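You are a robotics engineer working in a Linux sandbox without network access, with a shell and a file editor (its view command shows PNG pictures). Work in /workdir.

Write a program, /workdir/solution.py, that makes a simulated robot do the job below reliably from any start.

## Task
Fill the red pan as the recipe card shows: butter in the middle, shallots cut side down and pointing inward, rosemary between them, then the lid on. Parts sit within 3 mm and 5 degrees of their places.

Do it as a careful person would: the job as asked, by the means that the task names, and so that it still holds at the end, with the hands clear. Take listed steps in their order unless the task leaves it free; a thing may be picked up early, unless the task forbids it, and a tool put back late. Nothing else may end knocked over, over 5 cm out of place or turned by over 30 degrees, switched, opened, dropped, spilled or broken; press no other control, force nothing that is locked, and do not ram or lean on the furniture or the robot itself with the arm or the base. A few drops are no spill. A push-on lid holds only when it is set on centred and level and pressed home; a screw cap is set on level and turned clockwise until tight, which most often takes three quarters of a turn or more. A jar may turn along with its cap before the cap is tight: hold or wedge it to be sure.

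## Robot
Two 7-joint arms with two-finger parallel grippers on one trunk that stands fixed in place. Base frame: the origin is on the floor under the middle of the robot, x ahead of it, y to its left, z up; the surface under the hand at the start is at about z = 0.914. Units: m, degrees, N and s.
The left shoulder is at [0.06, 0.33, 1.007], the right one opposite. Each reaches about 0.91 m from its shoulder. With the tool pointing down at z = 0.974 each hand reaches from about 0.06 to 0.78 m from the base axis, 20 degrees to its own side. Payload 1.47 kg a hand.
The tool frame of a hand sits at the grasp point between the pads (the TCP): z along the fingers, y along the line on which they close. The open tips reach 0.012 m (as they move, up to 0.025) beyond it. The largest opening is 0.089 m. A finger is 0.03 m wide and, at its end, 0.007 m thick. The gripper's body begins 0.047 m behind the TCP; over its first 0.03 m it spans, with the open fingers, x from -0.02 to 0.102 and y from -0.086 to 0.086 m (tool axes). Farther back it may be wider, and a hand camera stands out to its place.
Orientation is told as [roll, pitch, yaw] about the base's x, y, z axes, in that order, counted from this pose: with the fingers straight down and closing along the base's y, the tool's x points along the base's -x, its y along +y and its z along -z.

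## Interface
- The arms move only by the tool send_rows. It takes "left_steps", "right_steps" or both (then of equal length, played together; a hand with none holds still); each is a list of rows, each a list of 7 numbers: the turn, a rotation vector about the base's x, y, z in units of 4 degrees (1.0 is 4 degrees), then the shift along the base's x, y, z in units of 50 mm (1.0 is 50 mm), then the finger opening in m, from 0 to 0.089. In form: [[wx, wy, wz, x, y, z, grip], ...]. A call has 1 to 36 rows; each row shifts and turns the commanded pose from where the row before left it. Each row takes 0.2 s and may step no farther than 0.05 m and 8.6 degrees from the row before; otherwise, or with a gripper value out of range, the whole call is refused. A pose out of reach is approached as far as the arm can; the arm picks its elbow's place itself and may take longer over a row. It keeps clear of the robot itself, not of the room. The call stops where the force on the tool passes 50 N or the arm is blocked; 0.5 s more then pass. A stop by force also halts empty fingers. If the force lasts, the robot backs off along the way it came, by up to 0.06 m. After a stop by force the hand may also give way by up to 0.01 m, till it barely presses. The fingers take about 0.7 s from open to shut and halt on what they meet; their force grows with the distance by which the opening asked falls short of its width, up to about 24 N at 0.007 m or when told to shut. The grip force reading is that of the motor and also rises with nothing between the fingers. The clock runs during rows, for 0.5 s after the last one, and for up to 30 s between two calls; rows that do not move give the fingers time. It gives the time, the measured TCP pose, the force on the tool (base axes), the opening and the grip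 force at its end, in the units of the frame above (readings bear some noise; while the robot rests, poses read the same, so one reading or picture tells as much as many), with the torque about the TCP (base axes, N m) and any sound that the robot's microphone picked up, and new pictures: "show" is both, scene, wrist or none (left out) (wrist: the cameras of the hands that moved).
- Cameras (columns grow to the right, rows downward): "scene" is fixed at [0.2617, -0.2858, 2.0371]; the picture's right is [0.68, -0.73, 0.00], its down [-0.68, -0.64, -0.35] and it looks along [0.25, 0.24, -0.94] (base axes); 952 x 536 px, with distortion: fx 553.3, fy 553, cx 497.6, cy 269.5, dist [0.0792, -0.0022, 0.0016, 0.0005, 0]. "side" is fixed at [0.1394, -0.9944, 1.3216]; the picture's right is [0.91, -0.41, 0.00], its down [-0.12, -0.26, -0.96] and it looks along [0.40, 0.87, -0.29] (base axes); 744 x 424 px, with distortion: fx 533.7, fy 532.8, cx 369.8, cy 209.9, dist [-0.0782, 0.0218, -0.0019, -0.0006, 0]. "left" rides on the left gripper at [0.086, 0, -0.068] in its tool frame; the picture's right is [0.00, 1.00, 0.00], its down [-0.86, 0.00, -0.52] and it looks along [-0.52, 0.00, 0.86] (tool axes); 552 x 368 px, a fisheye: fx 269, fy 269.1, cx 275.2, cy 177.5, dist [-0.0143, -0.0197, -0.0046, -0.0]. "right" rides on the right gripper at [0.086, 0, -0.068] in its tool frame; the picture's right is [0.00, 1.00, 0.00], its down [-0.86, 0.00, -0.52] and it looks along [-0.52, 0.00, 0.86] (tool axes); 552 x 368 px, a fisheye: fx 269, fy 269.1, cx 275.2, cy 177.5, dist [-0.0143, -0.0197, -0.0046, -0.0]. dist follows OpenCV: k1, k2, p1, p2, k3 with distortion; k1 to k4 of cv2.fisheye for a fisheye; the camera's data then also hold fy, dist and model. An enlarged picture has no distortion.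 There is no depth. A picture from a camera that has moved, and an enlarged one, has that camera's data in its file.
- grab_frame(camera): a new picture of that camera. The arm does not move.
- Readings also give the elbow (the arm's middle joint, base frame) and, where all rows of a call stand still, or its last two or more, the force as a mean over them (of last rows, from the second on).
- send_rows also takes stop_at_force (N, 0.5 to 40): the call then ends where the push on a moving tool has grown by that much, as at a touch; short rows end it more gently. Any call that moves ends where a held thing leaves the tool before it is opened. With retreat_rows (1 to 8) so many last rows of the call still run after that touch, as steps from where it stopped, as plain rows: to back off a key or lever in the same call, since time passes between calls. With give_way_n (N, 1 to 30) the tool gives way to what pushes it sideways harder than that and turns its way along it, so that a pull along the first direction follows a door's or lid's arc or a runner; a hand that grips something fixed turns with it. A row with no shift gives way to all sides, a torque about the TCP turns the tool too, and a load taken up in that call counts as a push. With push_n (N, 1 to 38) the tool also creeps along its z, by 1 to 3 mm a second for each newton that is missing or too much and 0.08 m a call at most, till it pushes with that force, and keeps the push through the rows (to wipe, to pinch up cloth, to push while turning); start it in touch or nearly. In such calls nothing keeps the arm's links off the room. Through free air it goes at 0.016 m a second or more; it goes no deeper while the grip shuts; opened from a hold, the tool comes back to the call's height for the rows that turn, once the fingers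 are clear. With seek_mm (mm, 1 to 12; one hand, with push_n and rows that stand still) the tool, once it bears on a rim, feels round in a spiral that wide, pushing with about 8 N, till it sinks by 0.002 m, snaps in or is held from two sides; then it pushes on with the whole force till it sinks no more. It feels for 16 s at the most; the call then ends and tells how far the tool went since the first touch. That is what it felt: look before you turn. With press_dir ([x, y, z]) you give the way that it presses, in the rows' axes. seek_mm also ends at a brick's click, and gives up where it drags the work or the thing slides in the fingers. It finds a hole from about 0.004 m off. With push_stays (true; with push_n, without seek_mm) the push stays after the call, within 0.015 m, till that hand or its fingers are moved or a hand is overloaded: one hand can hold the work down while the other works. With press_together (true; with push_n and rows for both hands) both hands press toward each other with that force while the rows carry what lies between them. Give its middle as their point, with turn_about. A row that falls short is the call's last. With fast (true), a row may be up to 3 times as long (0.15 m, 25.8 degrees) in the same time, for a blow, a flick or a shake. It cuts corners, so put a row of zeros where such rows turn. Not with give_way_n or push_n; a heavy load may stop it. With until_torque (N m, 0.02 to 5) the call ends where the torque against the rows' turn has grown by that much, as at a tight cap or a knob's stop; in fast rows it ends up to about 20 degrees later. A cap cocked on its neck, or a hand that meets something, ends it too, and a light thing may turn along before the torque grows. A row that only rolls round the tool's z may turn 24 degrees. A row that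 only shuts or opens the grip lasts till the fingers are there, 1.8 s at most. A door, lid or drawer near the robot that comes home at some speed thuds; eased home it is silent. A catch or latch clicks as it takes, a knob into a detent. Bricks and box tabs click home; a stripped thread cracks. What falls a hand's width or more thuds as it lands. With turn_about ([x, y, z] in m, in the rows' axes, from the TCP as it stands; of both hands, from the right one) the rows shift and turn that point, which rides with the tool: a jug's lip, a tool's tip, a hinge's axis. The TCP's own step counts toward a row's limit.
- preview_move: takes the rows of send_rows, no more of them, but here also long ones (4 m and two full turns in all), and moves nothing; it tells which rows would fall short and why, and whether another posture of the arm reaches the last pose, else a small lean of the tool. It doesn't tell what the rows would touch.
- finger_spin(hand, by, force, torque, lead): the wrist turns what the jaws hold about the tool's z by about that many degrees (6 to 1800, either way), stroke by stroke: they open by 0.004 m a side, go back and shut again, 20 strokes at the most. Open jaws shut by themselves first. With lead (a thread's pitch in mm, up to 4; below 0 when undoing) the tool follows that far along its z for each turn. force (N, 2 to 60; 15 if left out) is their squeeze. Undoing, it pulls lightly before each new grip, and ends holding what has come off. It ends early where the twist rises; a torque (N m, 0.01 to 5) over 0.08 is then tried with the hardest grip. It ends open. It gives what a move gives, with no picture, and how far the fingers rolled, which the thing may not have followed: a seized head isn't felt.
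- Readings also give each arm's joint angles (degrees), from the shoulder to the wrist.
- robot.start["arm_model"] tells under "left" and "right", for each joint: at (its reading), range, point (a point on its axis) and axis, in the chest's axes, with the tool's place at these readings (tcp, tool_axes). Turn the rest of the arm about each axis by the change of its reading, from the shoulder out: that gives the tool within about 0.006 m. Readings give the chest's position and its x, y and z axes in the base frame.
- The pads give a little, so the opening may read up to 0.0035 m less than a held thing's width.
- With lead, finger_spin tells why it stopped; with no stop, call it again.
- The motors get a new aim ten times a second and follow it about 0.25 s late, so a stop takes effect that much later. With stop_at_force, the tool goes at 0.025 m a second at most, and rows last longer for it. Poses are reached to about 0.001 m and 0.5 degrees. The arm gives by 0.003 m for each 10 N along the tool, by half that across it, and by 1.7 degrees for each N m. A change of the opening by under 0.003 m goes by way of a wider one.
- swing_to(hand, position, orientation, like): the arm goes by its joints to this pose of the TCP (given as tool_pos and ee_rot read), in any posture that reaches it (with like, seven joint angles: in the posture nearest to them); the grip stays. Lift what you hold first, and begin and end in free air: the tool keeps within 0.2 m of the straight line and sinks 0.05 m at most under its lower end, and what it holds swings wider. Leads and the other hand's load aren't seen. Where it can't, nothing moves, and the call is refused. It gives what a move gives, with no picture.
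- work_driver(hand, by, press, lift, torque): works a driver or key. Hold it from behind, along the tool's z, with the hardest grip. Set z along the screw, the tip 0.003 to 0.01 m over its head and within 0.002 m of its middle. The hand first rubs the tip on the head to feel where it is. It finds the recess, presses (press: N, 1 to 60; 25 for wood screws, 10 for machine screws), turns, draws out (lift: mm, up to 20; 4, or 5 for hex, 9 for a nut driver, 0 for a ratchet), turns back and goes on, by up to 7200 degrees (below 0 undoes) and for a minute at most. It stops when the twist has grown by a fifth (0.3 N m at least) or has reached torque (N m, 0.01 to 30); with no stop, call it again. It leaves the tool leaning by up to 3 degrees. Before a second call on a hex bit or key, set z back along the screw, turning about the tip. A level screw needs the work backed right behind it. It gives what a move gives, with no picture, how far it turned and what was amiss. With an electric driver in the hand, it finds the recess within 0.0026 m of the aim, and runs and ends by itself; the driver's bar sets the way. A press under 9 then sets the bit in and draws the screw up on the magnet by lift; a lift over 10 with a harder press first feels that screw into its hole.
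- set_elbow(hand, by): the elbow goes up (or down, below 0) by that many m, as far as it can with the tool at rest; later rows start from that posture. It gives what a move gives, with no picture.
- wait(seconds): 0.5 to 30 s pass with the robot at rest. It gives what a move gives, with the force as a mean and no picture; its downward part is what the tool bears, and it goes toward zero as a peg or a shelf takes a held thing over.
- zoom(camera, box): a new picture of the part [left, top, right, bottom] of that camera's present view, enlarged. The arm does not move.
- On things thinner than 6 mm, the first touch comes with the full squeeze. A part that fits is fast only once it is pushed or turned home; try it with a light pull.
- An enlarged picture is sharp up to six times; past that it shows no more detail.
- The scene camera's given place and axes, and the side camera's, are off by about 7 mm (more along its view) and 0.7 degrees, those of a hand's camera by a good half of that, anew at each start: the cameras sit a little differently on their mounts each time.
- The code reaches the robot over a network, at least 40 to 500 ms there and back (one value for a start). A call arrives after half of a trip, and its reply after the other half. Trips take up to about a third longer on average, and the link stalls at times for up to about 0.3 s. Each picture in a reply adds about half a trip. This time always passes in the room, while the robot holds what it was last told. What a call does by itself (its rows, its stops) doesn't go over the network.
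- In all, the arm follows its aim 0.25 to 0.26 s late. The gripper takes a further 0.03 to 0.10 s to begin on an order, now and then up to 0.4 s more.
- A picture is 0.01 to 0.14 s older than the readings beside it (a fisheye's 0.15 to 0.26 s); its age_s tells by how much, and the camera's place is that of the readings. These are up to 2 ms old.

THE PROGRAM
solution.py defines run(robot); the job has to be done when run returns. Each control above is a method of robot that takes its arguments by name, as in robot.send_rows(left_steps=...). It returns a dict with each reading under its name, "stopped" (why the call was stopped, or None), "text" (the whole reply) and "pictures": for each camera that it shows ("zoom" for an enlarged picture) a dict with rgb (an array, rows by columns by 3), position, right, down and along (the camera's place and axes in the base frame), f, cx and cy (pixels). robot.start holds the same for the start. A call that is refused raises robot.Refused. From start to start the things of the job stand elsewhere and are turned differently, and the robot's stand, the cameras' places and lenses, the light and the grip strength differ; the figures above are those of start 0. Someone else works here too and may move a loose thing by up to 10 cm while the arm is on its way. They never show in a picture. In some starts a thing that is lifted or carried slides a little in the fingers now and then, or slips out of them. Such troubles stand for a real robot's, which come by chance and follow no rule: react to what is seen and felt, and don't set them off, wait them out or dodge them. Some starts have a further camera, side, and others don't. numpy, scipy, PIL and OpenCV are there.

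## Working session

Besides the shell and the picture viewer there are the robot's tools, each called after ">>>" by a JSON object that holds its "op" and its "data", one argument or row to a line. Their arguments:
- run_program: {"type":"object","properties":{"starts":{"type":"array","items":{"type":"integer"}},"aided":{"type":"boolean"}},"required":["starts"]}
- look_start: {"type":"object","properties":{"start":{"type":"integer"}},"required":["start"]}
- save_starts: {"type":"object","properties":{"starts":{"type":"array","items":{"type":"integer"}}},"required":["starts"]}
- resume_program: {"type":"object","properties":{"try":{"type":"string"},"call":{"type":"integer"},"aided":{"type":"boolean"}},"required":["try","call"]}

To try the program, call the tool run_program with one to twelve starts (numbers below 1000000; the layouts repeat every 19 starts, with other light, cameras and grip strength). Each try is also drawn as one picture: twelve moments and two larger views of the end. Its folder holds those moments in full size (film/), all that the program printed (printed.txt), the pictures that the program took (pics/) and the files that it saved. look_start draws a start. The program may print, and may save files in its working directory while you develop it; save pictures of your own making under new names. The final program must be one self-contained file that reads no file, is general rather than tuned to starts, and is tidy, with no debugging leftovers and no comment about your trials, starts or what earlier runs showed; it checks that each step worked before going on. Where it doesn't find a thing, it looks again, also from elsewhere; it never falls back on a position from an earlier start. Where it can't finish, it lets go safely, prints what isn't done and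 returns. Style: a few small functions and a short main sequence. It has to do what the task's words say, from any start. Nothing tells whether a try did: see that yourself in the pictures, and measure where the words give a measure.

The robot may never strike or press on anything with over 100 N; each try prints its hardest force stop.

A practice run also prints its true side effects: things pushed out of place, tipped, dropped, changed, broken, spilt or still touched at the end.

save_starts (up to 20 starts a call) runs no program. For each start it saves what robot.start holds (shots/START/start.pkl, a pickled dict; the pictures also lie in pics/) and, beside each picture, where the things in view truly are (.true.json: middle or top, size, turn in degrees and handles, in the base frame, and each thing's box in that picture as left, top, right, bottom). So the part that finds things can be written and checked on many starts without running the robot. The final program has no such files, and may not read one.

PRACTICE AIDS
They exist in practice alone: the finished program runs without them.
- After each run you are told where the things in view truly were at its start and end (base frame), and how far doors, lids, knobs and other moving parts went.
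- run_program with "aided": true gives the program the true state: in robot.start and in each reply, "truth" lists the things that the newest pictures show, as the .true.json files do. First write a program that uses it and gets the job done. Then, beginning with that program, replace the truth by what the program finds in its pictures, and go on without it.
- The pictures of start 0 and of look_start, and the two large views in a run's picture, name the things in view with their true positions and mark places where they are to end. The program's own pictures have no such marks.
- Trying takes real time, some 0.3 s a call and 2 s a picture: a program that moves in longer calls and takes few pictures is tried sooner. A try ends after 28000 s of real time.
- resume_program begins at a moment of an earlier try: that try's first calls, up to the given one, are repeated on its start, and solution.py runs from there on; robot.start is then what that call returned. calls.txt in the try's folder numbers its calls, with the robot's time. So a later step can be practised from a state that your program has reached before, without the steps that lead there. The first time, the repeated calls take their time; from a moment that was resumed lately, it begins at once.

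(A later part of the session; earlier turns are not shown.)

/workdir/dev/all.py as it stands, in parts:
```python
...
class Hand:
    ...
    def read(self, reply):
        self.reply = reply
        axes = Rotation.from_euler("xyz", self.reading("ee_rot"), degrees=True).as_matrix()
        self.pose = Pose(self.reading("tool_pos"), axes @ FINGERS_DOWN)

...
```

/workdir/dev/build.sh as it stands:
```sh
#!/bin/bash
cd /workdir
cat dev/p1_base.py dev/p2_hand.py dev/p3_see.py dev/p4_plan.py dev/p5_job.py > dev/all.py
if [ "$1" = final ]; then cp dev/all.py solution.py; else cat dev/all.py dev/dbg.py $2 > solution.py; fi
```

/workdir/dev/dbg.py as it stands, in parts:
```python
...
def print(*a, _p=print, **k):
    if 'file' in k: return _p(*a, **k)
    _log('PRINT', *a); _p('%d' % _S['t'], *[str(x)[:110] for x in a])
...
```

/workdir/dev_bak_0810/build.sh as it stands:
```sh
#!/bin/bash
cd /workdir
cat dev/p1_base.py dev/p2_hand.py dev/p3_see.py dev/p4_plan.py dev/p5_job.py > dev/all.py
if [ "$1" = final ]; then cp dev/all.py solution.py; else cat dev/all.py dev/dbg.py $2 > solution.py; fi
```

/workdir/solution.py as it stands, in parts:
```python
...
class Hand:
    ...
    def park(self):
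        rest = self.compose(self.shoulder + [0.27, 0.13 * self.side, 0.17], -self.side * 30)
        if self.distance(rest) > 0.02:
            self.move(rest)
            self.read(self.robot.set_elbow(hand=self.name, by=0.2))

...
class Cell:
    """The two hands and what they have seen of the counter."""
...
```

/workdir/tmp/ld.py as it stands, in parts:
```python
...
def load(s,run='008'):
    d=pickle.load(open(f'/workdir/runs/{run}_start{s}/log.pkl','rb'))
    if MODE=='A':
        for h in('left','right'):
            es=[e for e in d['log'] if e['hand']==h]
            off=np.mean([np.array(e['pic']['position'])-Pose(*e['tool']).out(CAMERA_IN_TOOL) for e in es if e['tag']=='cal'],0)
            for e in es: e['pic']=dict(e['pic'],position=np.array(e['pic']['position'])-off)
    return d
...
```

```bash
cd /workdir && cat > tmp/ends.txt <<'E'
100 .568 -.285 -125 | .611 -.225 .927 -35 | .668 -.193 .928 -150 | .629 -.289 .928 107 | .62 -.159 .928 -100 | .571 -.279 .928 56 | .543 -.229 .928 4 | .567 -.178 .927 132 | .669 -.25 .927 -22 | .609 -.225 .983
101 .467 -.139 -121 | .504 -.078 .927 60 | .559 -.04 .928 -146 | .51 -.01 .928 -95 | .469 -.133 .928 59 | .527 -.139 .928 111 | .438 -.086 .928 9 | .458 -.032 .927 137 | .565 -.097 .927 -18 | .503 -.077 .983
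102 .745 -.234 -79 | .731 -.164 .927 -170 | .789 -.195 .928 151 | .692 -.109 .928 -53 | .743 -.228 .928 100 | .686 -.215 .928 50 | .749 -.098 .928 -105 | .668 -.16 .927 178 | .79 -.138 .927 23 | .732 -.164 .983
103 .418 -.234 -125 | .459 -.177 .927 145 | .422 -.23 .928 55 | .393 -.18 .928 4 | .471 -.111 .928 -99 | .479 -.24 .928 106 | .518 -.144 .928 -150 | .416 -.128 .927 132 | .519 -.2 .927 -22 | .459 -.176 .983
104 .518 -.234 -125 | .561 -.175 .927 145 | .571 -.11 .928 -100 | .523 -.229 .928 55 | .578 -.24 .928 107 | .618 -.143 .928 -151 | .493 -.179 .928 4 | .517 -.129 .927 132 | .62 -.199 .927 -22 | .559 -.176 .983
105 .468 -.184 -125 | .51 -.126 .927 55 | .529 -.189 .928 106 | .568 -.093 .928 -150 | .444 -.129 .928 4 | .472 -.179 .928 55 | .522 -.059 .928 -100 | .569 -.15 .927 -22 | .467 -.077 .927 132 | .511 -.125 .983
106 .468 -.184 -125 | .51 -.124 .927 -125 | .528 -.188 .928 107 | .52 -.06 .928 -98 | .444 -.13 .928 4 | .472 -.178 .928 55 | .568 -.092 .928 -151 | .467 -.078 .927 132 | .569 -.15 .927 -22 | .51 -.126 .983
107 .568 -.185 -125 | .609 -.127 .927 145 | .62 -.059 .928 -100 | .572 -.18 .928 55 | .545 -.129 .928 3 | .668 -.092 .928 -150 | .628 -.188 .928 107 | .669 -.149 .927 -22 | .567 -.077 .927 132 | .608 -.126 .983
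108 .52 -.242 -123 | .56 -.181 .927 -123 | .493 -.187 .928 6 | .57 -.115 .928 -96 | .618 -.148 .928 -148 | .58 -.244 .928 108 | .524 -.238 .928 57 | .621 -.204 .927 -20 | .516 -.135 .927 134 | .56 -.181 .983
109 .464 -.242 -123 | .505 -.18 .927 -33 | .468 -.236 .928 58 | .436 -.187 .928 6 | .525 -.245 .928 109 | .561 -.145 .928 -148 | .512 -.115 .928 -97 | .46 -.135 .927 134 | .564 -.203 .927 -20 | .503 -.181 .983
110 .568 -.185 -125 | .61 -.125 .927 145 | .628 -.189 .928 107 | .571 -.179 .928 55 | .542 -.13 .928 4 | .62 -.06 .928 -99 | .668 -.094 .928 -150 | .567 -.078 .927 132 | .669 -.15 .927 -22 | .611 -.125 .983
111 .425 -.191 -121 | .462 -.129 .927 -30 | .427 -.186 .928 60 | .396 -.138 .928 8 | .467 -.063 .928 -95 | .484 -.192 .928 111 | .516 -.092 .928 -146 | .416 -.086 .927 137 | .523 -.147 .927 -18 | .462 -.129 .983
E
cat > tmp/chk.py <<'E'
import numpy as np,sys
h=lambda a:np.array([np.cos(np.radians(a)),np.sin(np.radians(a))])
w=lambda a,p=360:(a+p/2)%p-p/2
S=360/7
for line in open(sys.argv[1]):
    f=[list(map(float,x.split())) for x in line.split('|')]
    n,x,y,yaw=f[0]; c=np.array([x,y])-.0725*h(yaw)
    out=[(np.linalg.norm(f[1][:2]-c),w(f[1][3]-yaw,90))]; used=set()
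    for rows,ns,r,face in ((f[2:7],(0,1,-1,3,-3),.0664,180),(f[7:9],(2,-2),.0637,0)):
        for p in rows:
            d,k=min((np.linalg.norm(p[:2]-(c+r*h(yaw+k*S))),k) for k in ns); used.add(k)
            out.append((d,w(p[3]-yaw-k*S-face)))
    out=np.array(out)
    print(int(n),'slots',len(used),'mm',np.round(out[:,0]*1e3,1),'max deg %.1f'%abs(out[:,1]).max(),'z',sorted({p[2] for p in f[1:9]}),'lid %.1f mm'%(np.linalg.norm(f[9][:2]-c)*1e3),f[9][2])
E
python tmp/chk.py tmp/ends.txt; ls runs/021_start101 runs/021_start101/film
```

```text
100 slots 7 mm [1.5 0.5 0.7 1.1 1.1 0.8 0.4 0.6] max deg 1.0 z [0.927, 0.928] lid 0.8 mm 0.983
101 slots 7 mm [1.2 0.9 0.9 1.4 0.5 0.7 0.8 0.3] max deg 1.4 z [0.927, 0.928] lid 1.3 mm 0.983
102 slots 7 mm [1.2 1.8 0.8 0.8 2.7 1.1 0.9 1.1] max deg 1.4 z [0.927, 0.928] lid 1.4 mm 0.983
103 slots 7 mm [2.5 1.1 1.3 2.  1.8 1.9 1.  1.4] max deg 0.7 z [0.927, 0.928] lid 1.5 mm 0.983
104 slots 7 mm [1.5 1.2 1.5 1.7 1.  0.4 1.6 1.5] max deg 0.7 z [0.927, 0.928] lid 1.5 mm 0.983
105 slots 7 mm [1.4 0.9 1.  0.7 0.5 1.7 1.4 0.4] max deg 0.7 z [0.927, 0.928] lid 1.5 mm 0.983
106 slots 7 mm [0.7 0.5 1.  1.4 1.1 0.5 0.6 1.4] max deg 1.3 z [0.927, 0.928] lid 1.4 mm 0.983
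107 slots 7 mm [1.5 1.1 0.5 1.8 1.2 1.4 0.7 1.4] max deg 0.7 z [0.927, 0.928] lid 1.6 mm 0.983
108 slots 7 mm [0.5 0.8 2.1 2.2 0.5 1.3 1.9 1. ] max deg 1.3 z [0.927, 0.928] lid 0.5 mm 0.983
109 slots 7 mm [1.9 1.1 1.5 1.  1.9 0.3 1.  0.7] max deg 1.0 z [0.927, 0.928] lid 0.5 mm 0.983
110 slots 7 mm [0.7 0.5 1.1 1.3 0.3 1.  0.4 0.6] max deg 0.7 z [0.927, 0.928] lid 1.5 mm 0.983
111 slots 7 mm [0.4 1.2 0.7 1.5 1.8 1.9 1.3 1.7] max deg 1.0 z [0.927, 0.928] lid 0.4 mm 0.983
runs/021_start101:
calls.txt
film
film.png
pics
printed.txt
solution.py

runs/021_start101/film:
00_0s.png
01_40s.png
02_81s.png
03_159s.png
04_205s.png
05_324s.png
06_403s.png
07_556s.png
08_685s.png
09_936s.png
10_1098s.png
11_1262s.png
```

View /workdir/runs/021_start107/film.png

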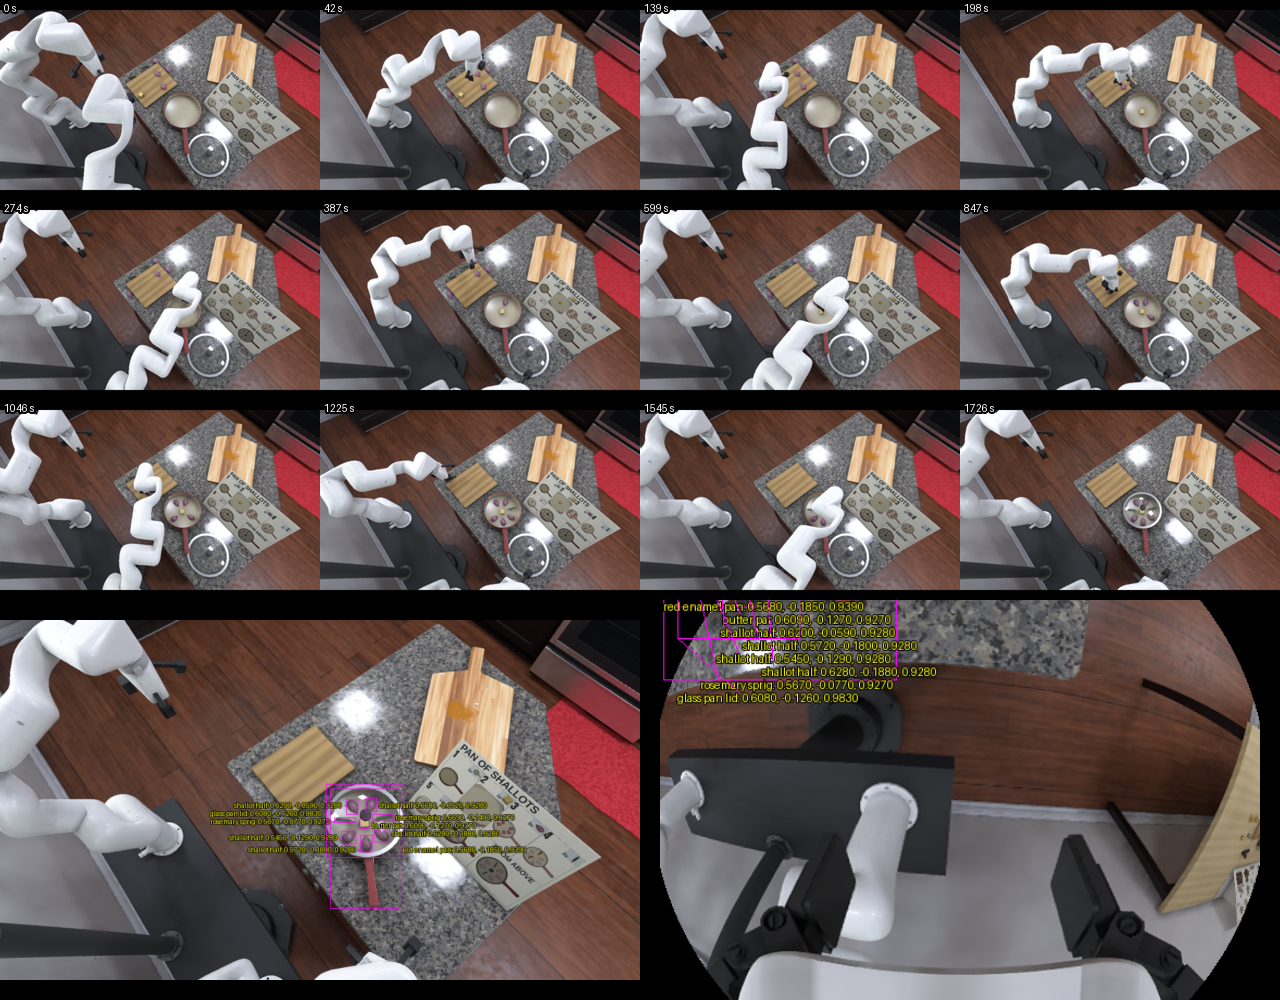

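```bash
cd /workdir && ls; ls tmp | tr '\n' ' '; echo; ls shots | tr '\n' ' '; echo; python - <<'E'
import json,glob
f=sorted(glob.glob('/workdir/shots/7/**/*.true.json',recursive=True))
print(f); d=json.load(open(f[0])); print(json.dumps(d)[:1500])
E
grep -l "0.0664\|66.4\|0664" tmp/*.py dev/*.py | head
```

```text
dev
dev_bak_0810
pics
runs
shots
solution.py
start0
tmp
A.txt B.txt a.png a1.py a2.py a3.py a4.py a5.py a6.py a7.py a8.py a9.py b.png b1.py b2.py b3.py c.png c1.py c2.py c3.py c4.py c5.py c6.py cal0.py cal1.py card.png cardall.py cards.png chk.py collect.py d1.py d2.py d3.py e1.py e2.py e3.py e4.py e5.py ends.txt exp.py explib.py f1.py f2.py f3.py fake.py g1.py g2.py g3.py g4.py g5.py g6.py g7.py h1.py h2.py h3.py h4.py k1.py k2.py k3.py k4.py k5.py lay.png lay.py ld.py leaves.pkl leaves2.pkl lg.py m0.png m12.png m16.png m4.png m8.png mg.py mont.py mountA1.pkl mountA12.pkl mountA14.pkl mountA16.pkl mountA2.pkl mountA26.pkl mountA30.pkl mountA4.pkl mountA8.pkl mountA9.pkl o1.txt o2.txt r1.py r6.png r7.png r8.png ra.png rect.py s1.py s2.py s3.py s4.py s5.py s6.py s7.py sprigs.pkl sv.pkl tr.sh u1.py u2.py v1.py v2.py 
0 1 10 11 12 13 14 15 16 17 18 2 3 4 5 6 7 8 9 
['/workdir/shots/7/pics/000_left.true.json', '/workdir/shots/7/pics/000_right.true.json', '/workdir/shots/7/pics/000_scene.true.json', '/workdir/shots/7/pics/000_side.true.json']
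{"time_s": 0.0, "things": [{"name": "red enamel pan", "centre": [0.745, -0.234, 0.939], "size": [0.385, 0.24, 0.05], "yaw": -79.0, "tilt": 0, "foot_top_z": [0.914, 0.964], "box": [59, 222, 183, 306]}, {"name": "butter pat", "centre": [0.527, 0.156, 0.934], "size": [0.028, 0.028, 0.017], "yaw": -112.0, "tilt": 0, "foot_top_z": [0.926, 0.943], "box": [255, 193, 275, 216]}, {"name": "shallot half", "centre": [0.46, 0.195, 0.935], "size": [0.054, 0.034, 0.019], "yaw": 139.0, "tilt": 0, "foot_top_z": [0.926, 0.945], "box": [274, 154, 303, 182]}, {"name": "shallot half", "centre": [0.583, 0.123, 0.935], "size": [0.054, 0.034, 0.019], "yaw": 41.0, "tilt": 0, "foot_top_z": [0.926, 0.945], "box": [233, 215, 258, 237]}, {"name": "shallot half", "centre": [0.516, 0.275, 0.923], "size": [0.054, 0.034, 0.019], "yaw": -68.0, "tilt": 0, "foot_top_z": [0.914, 0.933], "box": [320, 183, 351, 202]}, {"name": "shallot half", "centre": [0.304, 0.058, 0.923], "size": [0.054, 0.034, 0.019], "yaw": -116.0, "tilt": 0, "foot_top_z": [0.914, 0.933], "box": [174, 51, 213, 81]}, {"name": "shallot half", "centre": [0.664, 0.151, 0.923], "size": [0.054, 0.034, 0.019], "yaw": 33.0, "tilt": 0, "foot_top_z": [0.914, 0.933], "box": [252, 243, 273, 261]}, {"name": "rosemary sprig", "centre": [0.422, 0.159, 0.932], "size": [0.072, 0.016, 0.016], "yaw": 159.0, "tilt": 25, "foot_top_z": [0.909, 0.955], "box": [256, 123, 275, 169]}, {"name": "rosemary sprig", "centre": [0.415, -0.068, 0.922], "size": [0.072, 0.016,
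tmp/chk.py
dev/all.py
dev/p5_job.py
```

```bash
cd /workdir && cat > tmp/m1.py <<'E'
import re,glob,numpy as np,collections
first=collections.defaultdict(list); adj=collections.defaultdict(list); err=collections.defaultdict(list); again=collections.defaultdict(list); pan=[]
for f in glob.glob('runs/01[156]_*/log.txt'):
    last=None; L=open(f).read().splitlines()
    for i,l in enumerate(L):
        m=re.search(r'CARRY (\S+)',l)
        if m: last=m.group(1)
        m=re.search(r'survey pan .*\(\[(\S+), (\S+), \S+\], (\S+)\)',l)
        if m: pan.append([float(m.group(1)),float(m.group(2))])
        m=re.search(r'OFF (\w+) (\S+) \[(\S+), (\S+), (\S+)\] (\S+)',l)
        if m:
            v=[float(x) for x in m.groups()[1:]]
            (again if last is None else adj if last[2]=='!' else first)[m.group(1)].append(v); last=None
            e=re.search(r'err \[(\S+), (\S+), (\S+)\]',L[i-1])
            if e: err[m.group(1)].append([float(x) for x in e.groups()])
np.set_printoptions(precision=2,suppress=True)
for n,d in (('first',first),('adj',adj),('again',again)):
    for k,v in d.items():
        v=np.array(v); ok=v[v[:,0]<1]
        print(n,k,len(v),'share pct 25/50/75/90',np.percentile(v[:,0],[25,50,75,90]),'<.3 %.2f <.4 %.2f <.5 %.2f'%tuple((v[:,0]<t).mean() for t in (.3,.4,.5)),'mean',ok[:,1:].mean(0),'sd',ok[:,1:].std(0))
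for k,v in err.items():
    v=np.array(v); v=v[np.abs(v[:,:2]).max(1)<4]; print('meas-truth',k,len(v),v.mean(0),v.std(0),'max',np.linalg.norm(v[:,:2],axis=1).max(),np.percentile(np.linalg.norm(v[:,:2],axis=1),[50,90,99]))
pan=np.array(pan); print('pan',len(pan),pan.mean(0),pan.std(0),abs(pan).max(0))
E
python tmp/m1.py
```

```text
first butter 25 share pct 25/50/75/90 [0.15 0.25 0.34 0.4 ] <.3 0.60 <.4 0.88 <.5 0.96 mean [0.02 0.18 0.   0.09] sd [0.75 0.48 0.   0.29]
first shallot 125 share pct 25/50/75/90 [0.17 0.29 0.39 0.54] <.3 0.54 <.4 0.77 <.5 0.86 mean [ 0.32 -0.05  0.    0.11] sd [0.73 0.62 0.   0.64]
first rosemary 49 share pct 25/50/75/90 [0.18 0.27 0.39 0.52] <.3 0.59 <.4 0.76 <.5 0.86 mean [-0.02 -0.01  0.   -0.12] sd [0.77 0.7  0.   0.58]
adj shallot 19 share pct 25/50/75/90 [0.21 0.3  0.37 0.64] <.3 0.47 <.4 0.84 <.5 0.84 mean [0.26 0.22 0.   0.18] sd [0.72 0.77 0.   0.36]
adj rosemary 9 share pct 25/50/75/90 [0.3  0.41 0.5  1.21] <.3 0.22 <.4 0.44 <.5 0.67 mean [ 0.4  -0.13  0.    0.37] sd [0.49 0.85 0.   0.93]
adj butter 1 share pct 25/50/75/90 [0.11 0.11 0.11 0.11] <.3 1.00 <.4 1.00 <.5 1.00 mean [ 0.3 -0.2  0.   0.2] sd [0. 0. 0. 0.]
again butter 24 share pct 25/50/75/90 [0.15 0.21 0.28 0.35] <.3 0.79 <.4 0.92 <.5 1.00 mean [0.18 0.07 0.   0.17] sd [0.55 0.45 0.   0.29]
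again shallot 120 share pct 25/50/75/90 [0.17 0.24 0.33 0.39] <.3 0.70 <.4 0.90 <.5 0.97 mean [0.21 0.03 0.   0.15] sd [0.57 0.54 0.   0.59]
again rosemary 48 share pct 25/50/75/90 [0.18 0.25 0.37 0.43] <.3 0.58 <.4 0.81 <.5 0.98 mean [ 0.04 -0.05  0.   -0.13] sd [0.68 0.54 0.   0.45]
meas-truth butter 50 [-0.03 -0.29  0.5 ] [0.37 0.33 0.  ] max 0.9433981132056605 [0.51 0.81 0.9 ]
meas-truth shallot 264 [ 0.17 -0.12  0.5 ] [0.45 0.44 0.  ] max 1.3601470508735443 [0.58 1.   1.28]
meas-truth rosemary 106 [ 0.09 -0.29  0.  ] [0.82 0.53 0.  ] max 3.4014702703389896 [0.71 1.13 3.18]
pan 105 [ 0.15 -0.18] [0.33 0.45] [0.9 1.4]
```

```bash
cd /workdir && python - <<'E'
import re,glob,numpy as np
for f in sorted(glob.glob('runs/01[156]_*/log.txt')):
    L=open(f).read().splitlines()
    for i,l in enumerate(L):
        if 'OFF' in l:
            e=re.search(r'err \[(\S+), (\S+), (\S+)\]',L[i-1])
            if e and np.hypot(float(e.group(1)),float(e.group(2)))>1.15: print(f[5:-8],L[i-1][:140],'|',l[-45:])
E
sed -n 1,12p runs/021_start102/calls.txt | cut -c1-250; ls runs/021_start102/pics | wc -l; ls runs/021_start102/pics | tail -12; cat tmp/cardall.py | head -60
```

```text
011_start39 1137.9 #514 inspect rosemary [0.5202, -0.2982, 0.927] -21.1 tilt 0 err [1.2, -0.2, 0.0] yaw -0.1 tilt 0/0 |  #514   OFF rosemary 0.44 [0.6, 1.2, 0.0] 0.9
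011_start40  942.4 #501 inspect rosemary [0.6689, -0.2008, 0.927] -21.8 tilt 0 err [0.9, -0.8, 0.0] yaw 0.2 tilt 0/0 | #501   OFF rosemary 0.47 [0.6, -1.3, 0.0] 0.2
011_start40 1007.5 #538 inspect rosemary [0.5695, -0.1306, 0.927] 134.2 tilt 0 err [2.5, -1.6, 0.0] yaw 2.2 tilt 0/90 | 538   OFF rosemary 1.16 [-3.4, -0.4, 0.0] 1.9
011_start40 1043.7 #563 inspect rosemary [0.5683, -0.1277, 0.927] 134.2 tilt 0 err [2.3, -1.7, 0.0] yaw 2.2 tilt 0/90 | 563   OFF rosemary 0.50 [-0.4, -1.4, 0.0] 1.9
011_start40 1075.6 #584 inspect rosemary [0.5677, -0.1274, 0.927] 133.9 tilt 0 err [2.7, -1.4, 0.0] yaw 1.9 tilt 0/90 | #584   OFF rosemary 0.41 [0.1, -1.2, 0.0] 1.7
011_start40 1131.7 #632 inspect rosemary [0.5679, -0.1273, 0.927] 134.0 tilt 0 err [2.9, -1.3, 0.0] yaw 2.0 tilt 0/90 | #632   OFF rosemary 0.47 [0.1, -1.4, 0.0] 1.8
011_start43  282.3 #133 inspect shallot [0.622, -0.1612, 0.9285] -99.0 tilt 0 err [0.0, -1.2, 0.5] yaw 0.0 tilt 0/0 | 3 #133   OFF shallot 0.55 [1.2, 1.1, 0.0] 0.4
011_start48  856.1 #415 inspect shallot [0.4442, -0.129, 0.9285] 3.3 tilt 0 err [1.2, 0.0, 0.5] yaw -0.7 tilt 0/0 |  #415   OFF shallot 0.23 [0.5, 0.5, 0.0] -0.2
011_start49  753.8 #406 inspect rosemary [0.4699, -0.0782, 0.927] 135.0 tilt 0 err [2.9, -1.2, 0.0] yaw 3.0 tilt 0/135 | 406   OFF rosemary 0.85 [-1.8, -1.8, 0.0] 2.9
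011_start49  791.6 #431 inspect rosemary [0.4691, -0.0754, 0.927] 134.4 tilt 0 err [3.1, -1.4, 0.0] yaw 2.4 tilt 0/135 | #431   OFF rosemary 1.10 [0.9, -3.2, 0.0] 2.3
011_start49 1096.0 #571 inspect shallot [0.445, -0.1296, 0.9285] 3.2 tilt 0 err [1.0, -0.6, 0.5] yaw -0.8 tilt 0/0 | #571   OFF shallot 0.39 [1.0, -0.6, 0.0] -0.3
015_start50  748.7 #328 inspect shallot [0.6218, -0.06, 0.9285] -98.8 tilt 0 roll 0 err [0.8, -1.0, 0.5] yaw 0.2 tilt 0/0 |  #328   OFF shallot 0.37 [-0.2, 1.1, 0.0] 0.5
015_start50 1043.8 #463 inspect shallot [0.546, -0.1298, 0.9285] 3.1 tilt 0 roll 0 err [1.0, -0.8, 0.5] yaw 0.1 tilt 0/0 | #463   OFF shallot 0.69 [2.0, -0.4, 0.0] -0.5
015_start50 1745.5 #812 inspect shallot [0.6218, -0.0599, 0.9285] -98.7 tilt 0 roll 0 err [0.8, -0.9, 0.5] yaw 0.3 tilt 0/0 |  #812   OFF shallot 0.35 [-0.1, 1.1, 0.0] 0.6
015_start51  720.7 #367 inspect shallot [0.4941, -0.1876, 0.9285] 4.8 tilt 0 roll 0 err [1.1, 0.4, 0.5] yaw -0.2 tilt 0/0 | #367   OFF shallot 0.19 [0.3, -0.5, 0.0] -0.7
015_start53  521.4 #283 inspect shallot [0.5436, -0.1311, 0.9285] 4.0 tilt 0 roll 0 err [0.6, -1.1, 0.5] yaw 0.0 tilt 0/0 | #283   OFF shallot 0.24 [-0.0, -0.7, 0.0] 0.3
015_start54  518.2 #268 inspect shallot [0.3972, -0.1385, 0.9285] 7.9 tilt 0 roll 0 err [1.2, -0.5, 0.5] yaw -0.1 tilt 0/0 | 2 #268   OFF shallot 0.29 [0.8, 0.2, 0.0] 0.1
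015_start54  789.5 #443 inspect shallot [0.3971, -0.1385, 0.9285] 7.9 tilt 0 roll 0 err [1.1, -0.5, 0.5] yaw -0.1 tilt 0/0 | 5 #443   OFF shallot 0.26 [0.7, 0.2, 0.0] 0.1
015_start56  503.8 #226 inspect shallot [0.4351, -0.1445, 0.9285] 2.9 tilt 0 roll 0 err [1.1, -0.5, 0.5] yaw -0.1 tilt 0/0 | #226   OFF shallot 0.51 [1.5, -0.4, 0.0] -0.3
015_start56  875.6 #416 inspect shallot [0.5119, -0.0752, 0.9285] -99.8 tilt 0 roll 0 err [-0.1, -1.2, 0.5] yaw 0.2 tilt 0/0 |  #416   OFF shallot 0.28 [0.0, 0.8, 0.0] -0.2
016_start23  714.1 #305 inspect shallot [0.5696, -0.1603, 0.9285] -99.1 tilt 0 roll 0 err [-0.4, -1.3, 0.5] yaw -0.1 tilt 0/0 |  #305   OFF shallot 0.35 [0.6, -0.8, 0.0] 0.2
016_start23 1494.6 #695 inspect shallot [0.5697, -0.1602, 0.9285] -99.1 tilt 0 roll 0 err [-0.3, -1.2, 0.5] yaw -0.1 tilt 0/0 |  #695   OFF shallot 0.28 [0.5, -0.7, 0.0] 0.2
1 5.6 s send_rows
2 6.8 s set_elbow
3 12.7 s send_rows
4 14.1 s set_elbow
5 14.4 s grab_frame
6 14.8 s grab_frame
7 15.4 s grab_frame
8 15.8 s grab_frame
9 25.3 s send_rows
10 25.7 s grab_frame
11 29.9 s send_rows
12 30.3 s grab_frame
346
686_right.json
686_right.png
687_zoom.json
687_zoom.png
713_right.json
713_right.png
714_zoom.json
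714_zoom.png
716_right.json
716_right.png
717_zoom.json
717_zoom.png
import cv2,numpy as np,pickle
ref=cv2.imread('runs/002_start0/z6.png')
src=np.float32([[345,19],[785,328],[533,519],[188,244]])
W,H=900,560
M=cv2.getPerspectiveTransform(src,np.float32([[0,0],[W,0],[W,H],[0,H]]))
card=cv2.warpPerspective(ref,M,(W,H),flags=cv2.INTER_CUBIC)
cv2.imwrite('tmp/card.png',card)
sift=cv2.SIFT_create()
k0,d0=sift.detectAndCompute(cv2.cvtColor(card,6),None)
outs=[]
for s in range(19):
    st=pickle.load(open(f'shots/{s}/start.pkl','rb'))
    best=None
    for c in ['scene','side']:
        p=st['pictures'][c]
        K=np.array([[p['f'],0,p['cx']],[0,p['fy'],p['cy']],[0,0,1]])
        im=cv2.undistort(np.ascontiguousarray(p['rgb'][:,:,::-1]),K,p['dist'])
        im=cv2.resize(im,None,fx=3,fy=3,interpolation=cv2.INTER_CUBIC)
        k,d=sift.detectAndCompute(cv2.cvtColor(im,6),None)
        m=[a for a,b in cv2.BFMatcher().knnMatch(d0,d,2) if a.distance<.8*b.distance]
        if len(m)<8: continue
        Hm,inl=cv2.findHomography(np.float32([k[a.trainIdx].pt for a in m]),np.float32([k0[a.queryIdx].pt for a in m]),cv2.RANSAC,4)
        if Hm is None: continue
        if best is None or inl.sum()>best[0]: best=(inl.sum(),cv2.warpPerspective(im,Hm,(W,H)))
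    o=cv2.resize(best[1],(450,280),interpolation=cv2.INTER_AREA) if best else np.zeros((280,450,3),np.uint8)
    cv2.putText(o,f'{s}',(380,25),0,.8,(0,0,255),2)
    outs.append(o)
outs.append(outs[0]*0)
cv2.imwrite('tmp/cards.png',np.vstack([np.hstack(outs[i:i+4]) for i in range(0,20,4)]))
```

```bash
cd /workdir && ls start0 start0/pics pics | head -40; ls runs | head -30; ls -la tmp/*.png | awk '{print $6,$7,$8,$9}'; cat tmp/rect.py | head -40
```

```text
pics:

start0:
pics

start0/pics:
000_left.json
000_left.png
000_right.json
000_right.png
000_scene.json
000_scene.png
000_side.json
000_side.png
002_start0
003_start7
004_start0
005_start0
006_start13
007_start20
007_start21
007_start7
008_start1
008_start12
008_start14
008_start16
008_start2
008_start26
008_start30
008_start4
008_start8
008_start9
009_start0
009_start1
009_start6
009_start7
010_start0
010_start1
010_start6
010_start7
011_start38
011_start39
011_start40
011_start41
Dec 22 07:49 tmp/a.png
Dec 22 03:44 tmp/b.png
Dec 22 00:41 tmp/c.png
Dec 21 23:13 tmp/card.png
Dec 21 23:14 tmp/cards.png
Dec 21 23:29 tmp/lay.png
Dec 21 23:08 tmp/m0.png
Dec 21 23:08 tmp/m12.png
Dec 21 23:08 tmp/m16.png
Dec 21 23:08 tmp/m4.png
Dec 21 23:08 tmp/m8.png
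Dec 21 23:20 tmp/r6.png
Dec 21 23:20 tmp/r7.png
Dec 21 23:20 tmp/r8.png
Dec 21 23:20 tmp/ra.png
import cv2,numpy as np,pickle
def load(n): return pickle.load(open(f'runs/002_start0/z{n}.pkl','rb'))
def Kof(p): return np.array([[p['f'],0,p['cx']],[0,p['f'],p['cy']],[0,0,1]])
p6=load(6)
src=np.float64([[345,19],[785,328],[533,519],[188,244]])
rays=(np.linalg.inv(Kof(p6))@np.c_[src,np.ones(4)].T).T
A=np.c_[rays[1],-rays[2],rays[3]]
d=np.linalg.solve(A,rays[0]); P=np.array([rays[0],rays[1]*d[0],rays[2]*d[1],rays[3]*d[2]])
u=P[1]-P[0];v=P[3]-P[0]
print('aspect',np.linalg.norm(u)/np.linalg.norm(v),'cos',u@v/np.linalg.norm(u)/np.linalg.norm(v))
R=np.array([p6['right'],p6['down'],p6['along']]).T
W=(R@P.T).T; s=(0.914-p6['position'][2])/W[2,2]; print(p6['position']+W*s, np.linalg.norm(u)*s,np.linalg.norm(v)*s)
asp=np.linalg.norm(u)/np.linalg.norm(v)
Wp=3600;Hp=Wp/asp
for n in (7,8,6):
    p=load(n)
    Hm=Kof(p)@np.c_[u/Wp,v/Hp,P[0]]
    im=cv2.warpPerspective(p['rgb'][:,:,::-1].copy(),Hm,(Wp,int(Hp)),flags=cv2.INTER_CUBIC|cv2.WARP_INVERSE_MAP)
    cv2.imwrite(f'tmp/r{n}.png',im)
a=cv2.imread('tmp/r7.png')[int(Hp*.56):,2200:]; b=cv2.imread('tmp/r8.png')[int(Hp*.56):,900:2300]
cv2.imwrite('tmp/ra.png',np.clip(np.vstack([a,b])*1.4,0,255).astype(np.uint8))
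```

View /workdir/tmp/card.png

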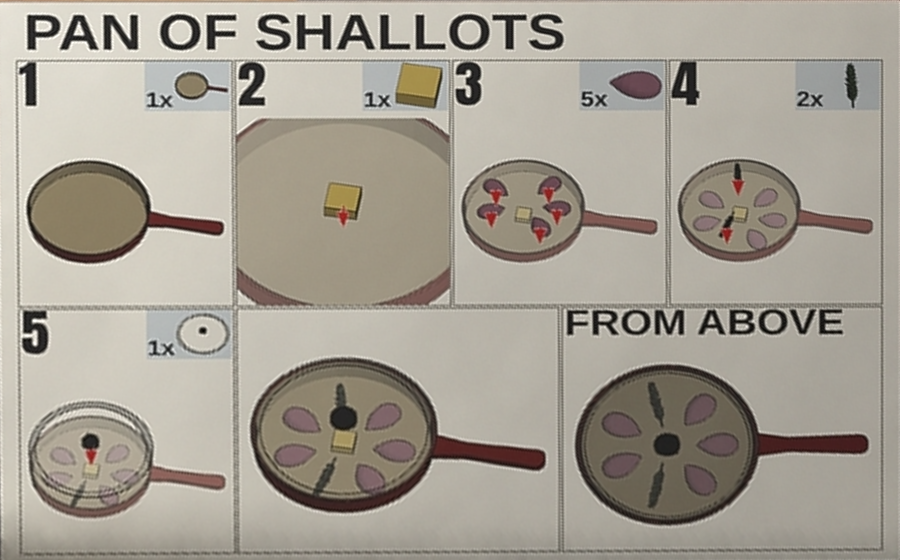

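View /workdir/start0/pics/000_scene.png

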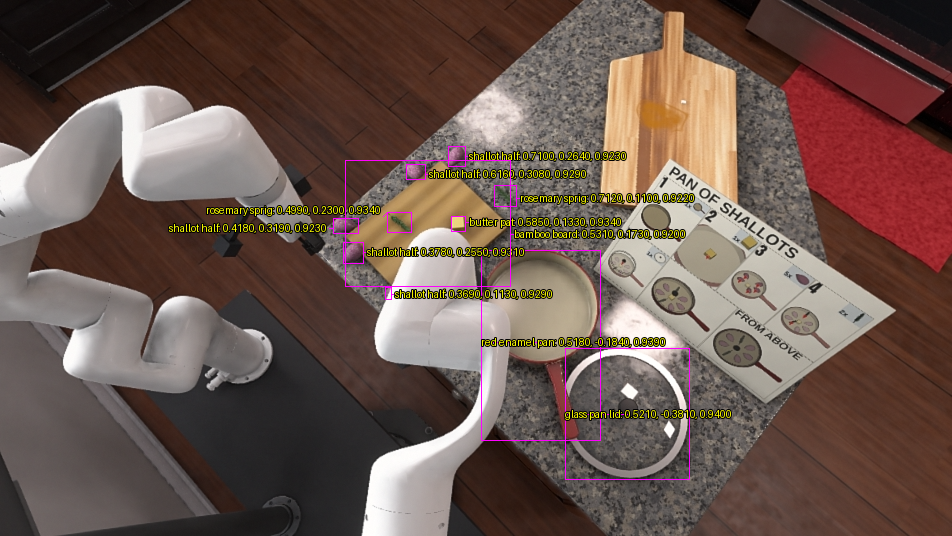

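```bash
cd /workdir && ls -la --time-style=full-iso tmp/*.py | sort -k6,7 | awk '{print substr($7,1,5),$9}' | head -30 | tr '\n' ' '; echo; grep -l "r7.png\|z7\|z8\|ra.png" tmp/*.py; ls runs/002_start0 runs/003_start7 | head -60; cat runs/002_start0/solution.py | head -50
```

```text
23:08 tmp/mont.py 23:13 tmp/cardall.py 23:20 tmp/rect.py 23:22 tmp/explib.py 23:28 tmp/mg.py 23:29 tmp/lay.py 23:29 tmp/cal0.py 23:35 tmp/cal1.py 23:59 tmp/collect.py 00:14 tmp/a2.py 00:16 tmp/a3.py 00:17 tmp/ld.py 00:21 tmp/a4.py 00:23 tmp/a5.py 00:23 tmp/a6.py 00:25 tmp/a8.py 00:27 tmp/a1.py 00:30 tmp/a7.py 00:30 tmp/a9.py 00:33 tmp/b1.py 00:33 tmp/b2.py 00:34 tmp/b3.py 00:35 tmp/c1.py 00:37 tmp/c2.py 00:39 tmp/c4.py 00:42 tmp/c5.py 00:43 tmp/c3.py 00:47 tmp/c6.py 00:50 tmp/d1.py 00:53 tmp/d2.py 
tmp/rect.py
runs/002_start0:
calls.txt
film
film.png
pics
printed.txt
solution.py
z0.pkl
z0.png
z1.pkl
z1.png
z10.pkl
z10.png
z2.pkl
z2.png
z3.pkl
z3.png
z4.pkl
z4.png
z5.pkl
z5.png
z6.pkl
z6.png
z7.pkl
z7.png
z8.pkl
z8.png
z9.pkl
z9.png

runs/003_start7:
pics
import numpy as np, cv2, pickle
def save(name,p):
    cv2.imwrite(name+'.png',p['rgb'][:,:,::-1])
    pickle.dump(p,open(name+'.pkl','wb'))
def run(robot):
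    for i,(cam,box) in enumerate([('side',[450,120,744,380]),('side',[550,255,630,335]),('side',[570,185,700,255]),('side',[530,150,600,230]),('side',[570,170,640,250]),('side',[460,200,570,300]),
        ('scene',[580,150,900,410]),('scene',[700,315,790,395]),('scene',[640,260,720,340]),('scene',[320,130,530,290]),('scene',[470,240,700,490])]):
        r=robot.zoom(camera=cam,box=box)
        p=r['pictures']['zoom']
        print({k:(v.shape if k=='rgb' else v) for k,v in p.items()})
        print(r['text'][:300], r.get('time_s'))
        save(f'z{i}',p)
    print(r.keys())
    print(r.get('truth'))
    print([m for m in dir(robot)])
```

View /workdir/tmp/ra.png

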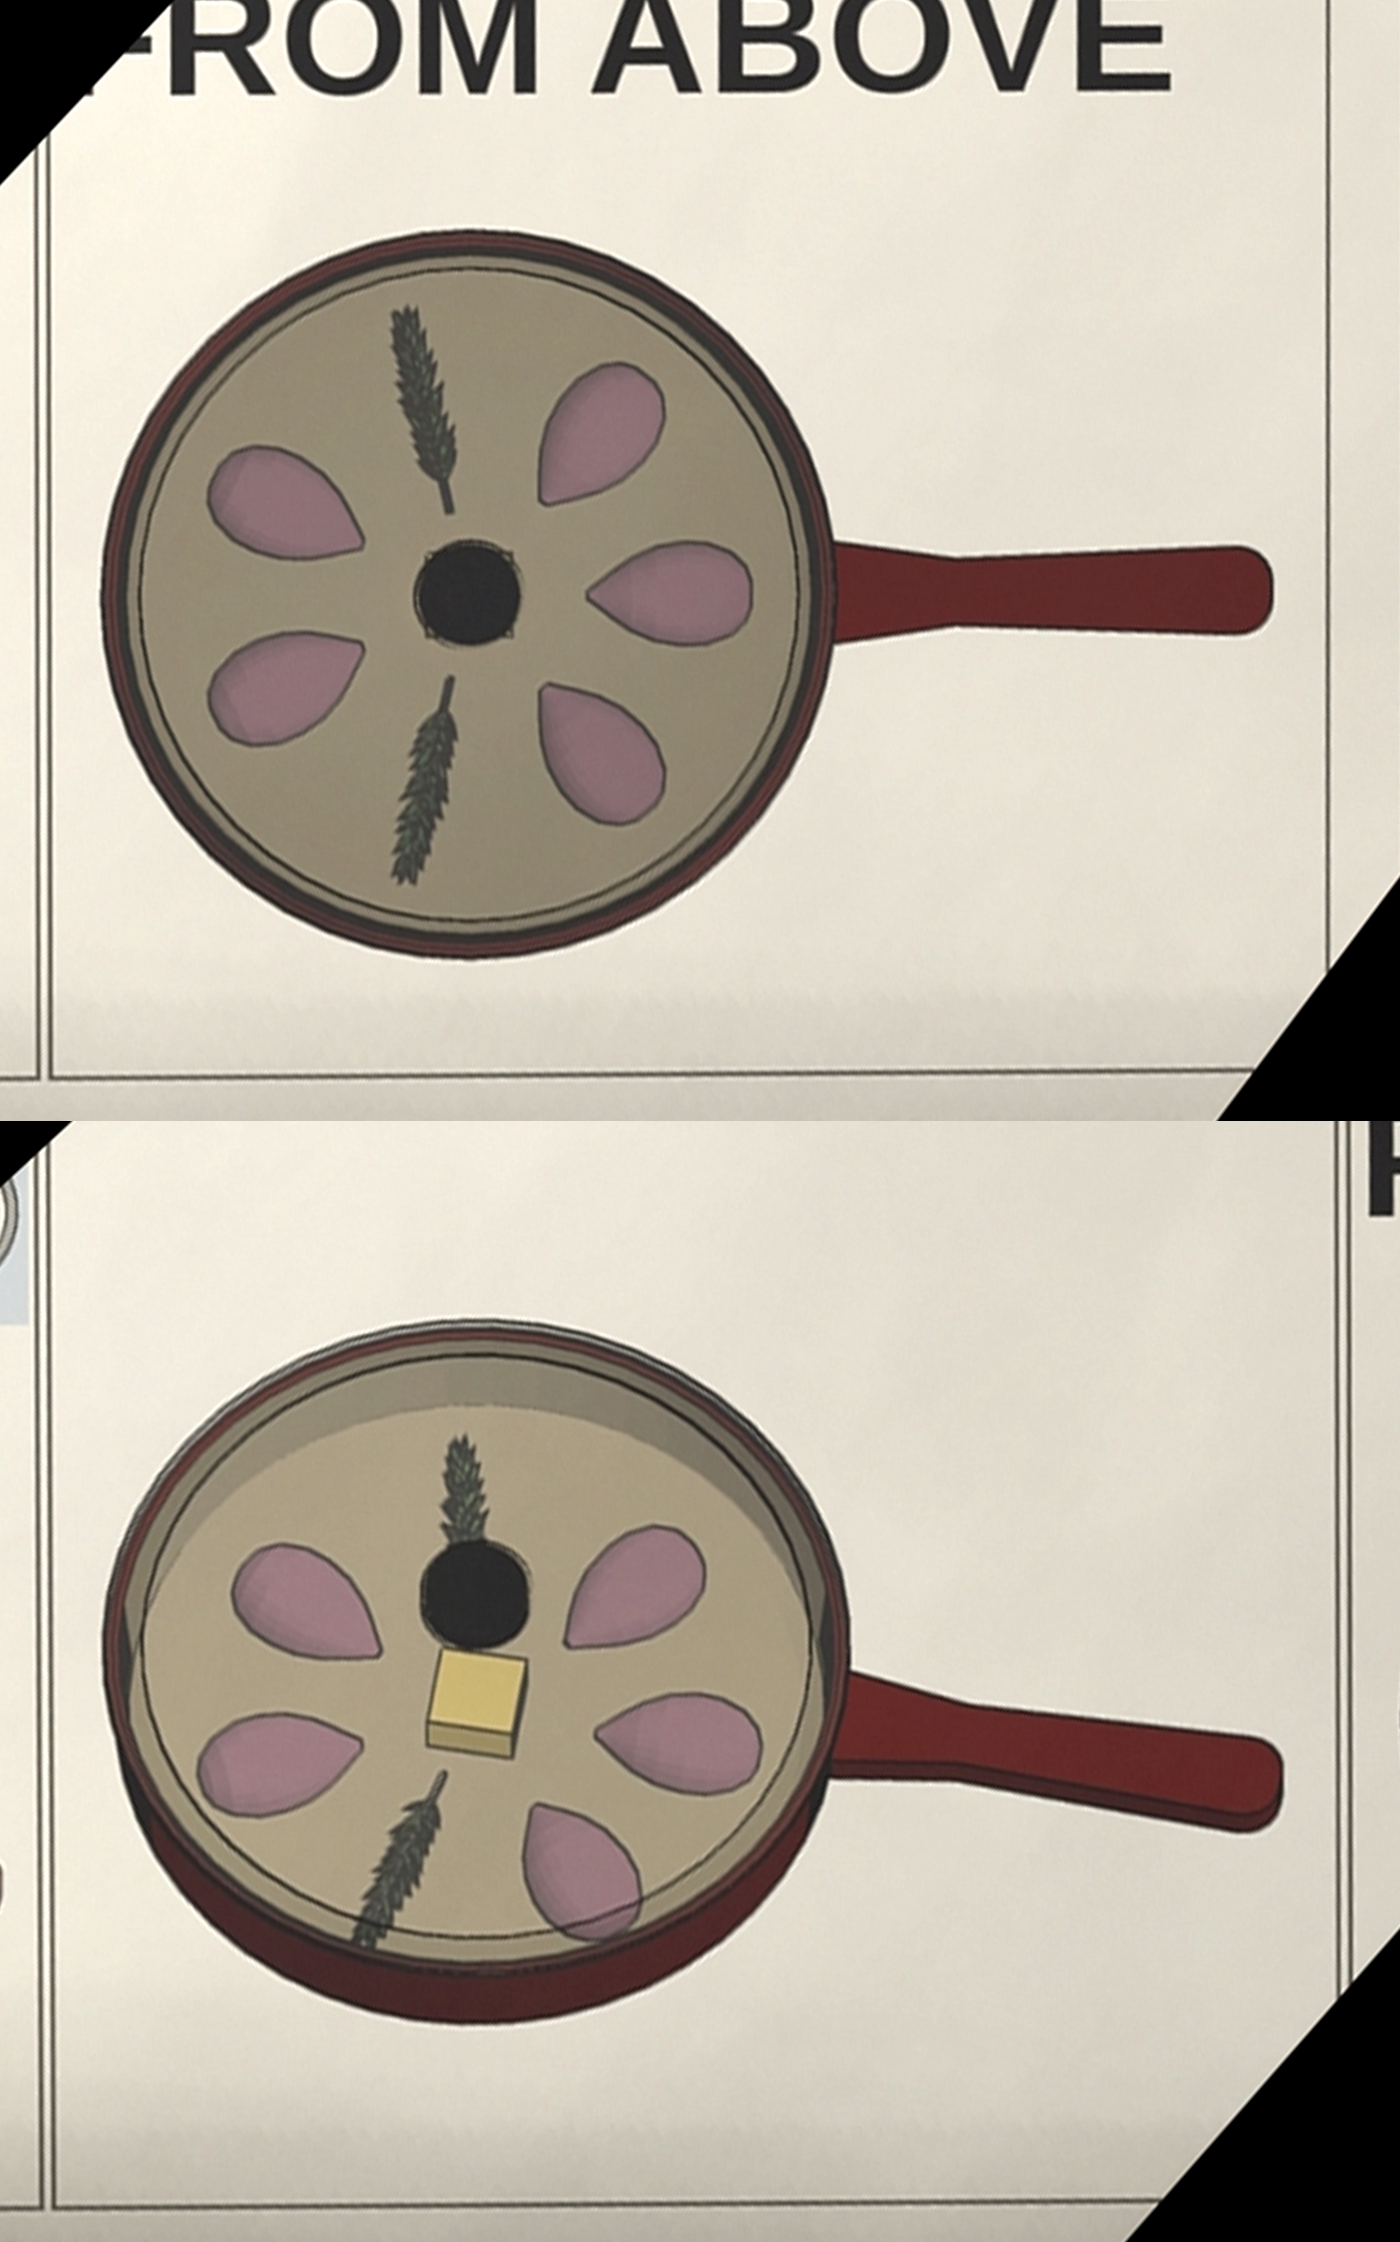

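```bash
cd /workdir && cp solution.py tmp/final_v1.py && cat > tmp/cardbox.py <<'E'
import cv2,numpy as np,pickle
card=cv2.imread('tmp/card.png')
sift=cv2.SIFT_create()
k0,d0=sift.detectAndCompute(cv2.cvtColor(card,6),None)
boxes={}
for s in range(19):
    st=pickle.load(open(f'shots/{s}/start.pkl','rb'))
    out=[]
    for c in ['scene','side']:
        if c not in st['pictures']: continue
        p=st['pictures'][c]
        im=cv2.resize(np.ascontiguousarray(p['rgb'][:,:,::-1]),None,fx=3,fy=3,interpolation=cv2.INTER_CUBIC)
        k,d=sift.detectAndCompute(cv2.cvtColor(im,6),None)
        m=[a for a,b in cv2.BFMatcher().knnMatch(d0,d,2) if a.distance<.8*b.distance]
        if len(m)<8: continue
        Hm,inl=cv2.findHomography(np.float32([k0[a.queryIdx].pt for a in m]),np.float32([k[a.trainIdx].pt for a in m]),cv2.RANSAC,4)
        if Hm is None or inl.sum()<12: continue
        q=cv2.perspectiveTransform(np.float32([[[550,300],[890,300],[890,555],[550,555]]]),Hm)[0]/3
        lo=np.maximum(q.min(0),0); hi=np.minimum(q.max(0),np.array(p['rgb'].shape[1::-1])-1)
        if (hi-lo).min()>20: out.append((c,[int(v) for v in np.r_[lo,hi]]))
    boxes[tuple(np.round(np.r_[st['left_tool_pos'][:2],st['right_tool_pos'][:2]],2).tolist())]=out
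    print(s,out)
open('tmp/exp_card.py','w').write(f'''
_BOXES={boxes!r}
def _run(robot):
    cell=Cell(robot)
    for h in cell.hands: h.park()
    me=np.r_[robot.start['left_tool_pos'][:2],robot.start['right_tool_pos'][:2]]
    for cam,box in _BOXES[min(_BOXES,key=lambda k:np.linalg.norm(me-k))]:
        p=robot.zoom(camera=cam,box=box)['pictures']['zoom']
        cv2.imwrite('card_'+cam+'.png',p['rgb'][:,:,::-1])
''')
print(len(boxes))
E
OMP_NUM_THREADS=1 python tmp/cardbox.py && bash dev/build.sh x tmp/exp_card.py
```

```text
0 [('side', [544, 237, 670, 359])]
1 []
2 [('scene', [588, 47, 653, 137]), ('side', [494, 221, 578, 297])]
3 [('side', [494, 231, 617, 366])]
4 [('scene', [686, 63, 790, 145]), ('side', [516, 240, 646, 385])]
5 [('side', [538, 230, 670, 348])]
6 [('scene', [727, 99, 865, 184]), ('side', [502, 218, 622, 339])]
7 []
8 [('scene', [713, 88, 843, 170])]
9 [('scene', [636, 132, 724, 192])]
10 [('scene', [742, 130, 872, 215])]
11 [('side', [544, 240, 676, 377])]
12 [('scene', [0, 205, 52, 279]), ('side', [551, 224, 677, 337])]
13 [('scene', [707, 290, 821, 388]), ('side', [509, 214, 624, 324])]
14 [('scene', [667, 185, 788, 267])]
15 [('scene', [572, 411, 617, 504]), ('side', [531, 226, 657, 345])]
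16 [('scene', [722, 202, 870, 306]), ('side', [492, 220, 610, 333])]
17 [('scene', [652, 110, 735, 176])]
18 [('scene', [737, 255, 889, 371]), ('side', [541, 246, 671, 378])]
19
```

```bash
cd /workdir && python tmp/rect.py; python - <<'E'
import json,glob
for s in range(19):
    o=[]
    for f in sorted(glob.glob(f'shots/{s}/pics/*.true.json')):
        for t in json.load(open(f))['things']:
            if 'card' in t['name']: o.append((f.split('_')[-1][:-10],t['centre'],t['size'],t['yaw'],t['tilt'],t['box']))
    print(s,o[:1],[x[0] for x in o])
E
```

```text
aspect 1.4139131356367323 cos -0.013333159962165188
[[ 0.86684133 -0.14611234  1.15955016]
 [ 0.87297172 -0.56831962  1.169183  ]
 [ 0.71770188 -0.57241238  0.914     ]
 [ 0.71157149 -0.15020511  0.90436716]] 0.42236536516821427 0.2987208722535908
0 [] []
1 [] []
2 [] []
3 [] []
4 [] []
5 [] []
6 [] []
7 [] []
8 [] []
9 [] []
10 [] []
11 [] []
12 [] []
13 [] []
14 [] []
15 [] []
16 [] []
17 [] []
18 [] []
```

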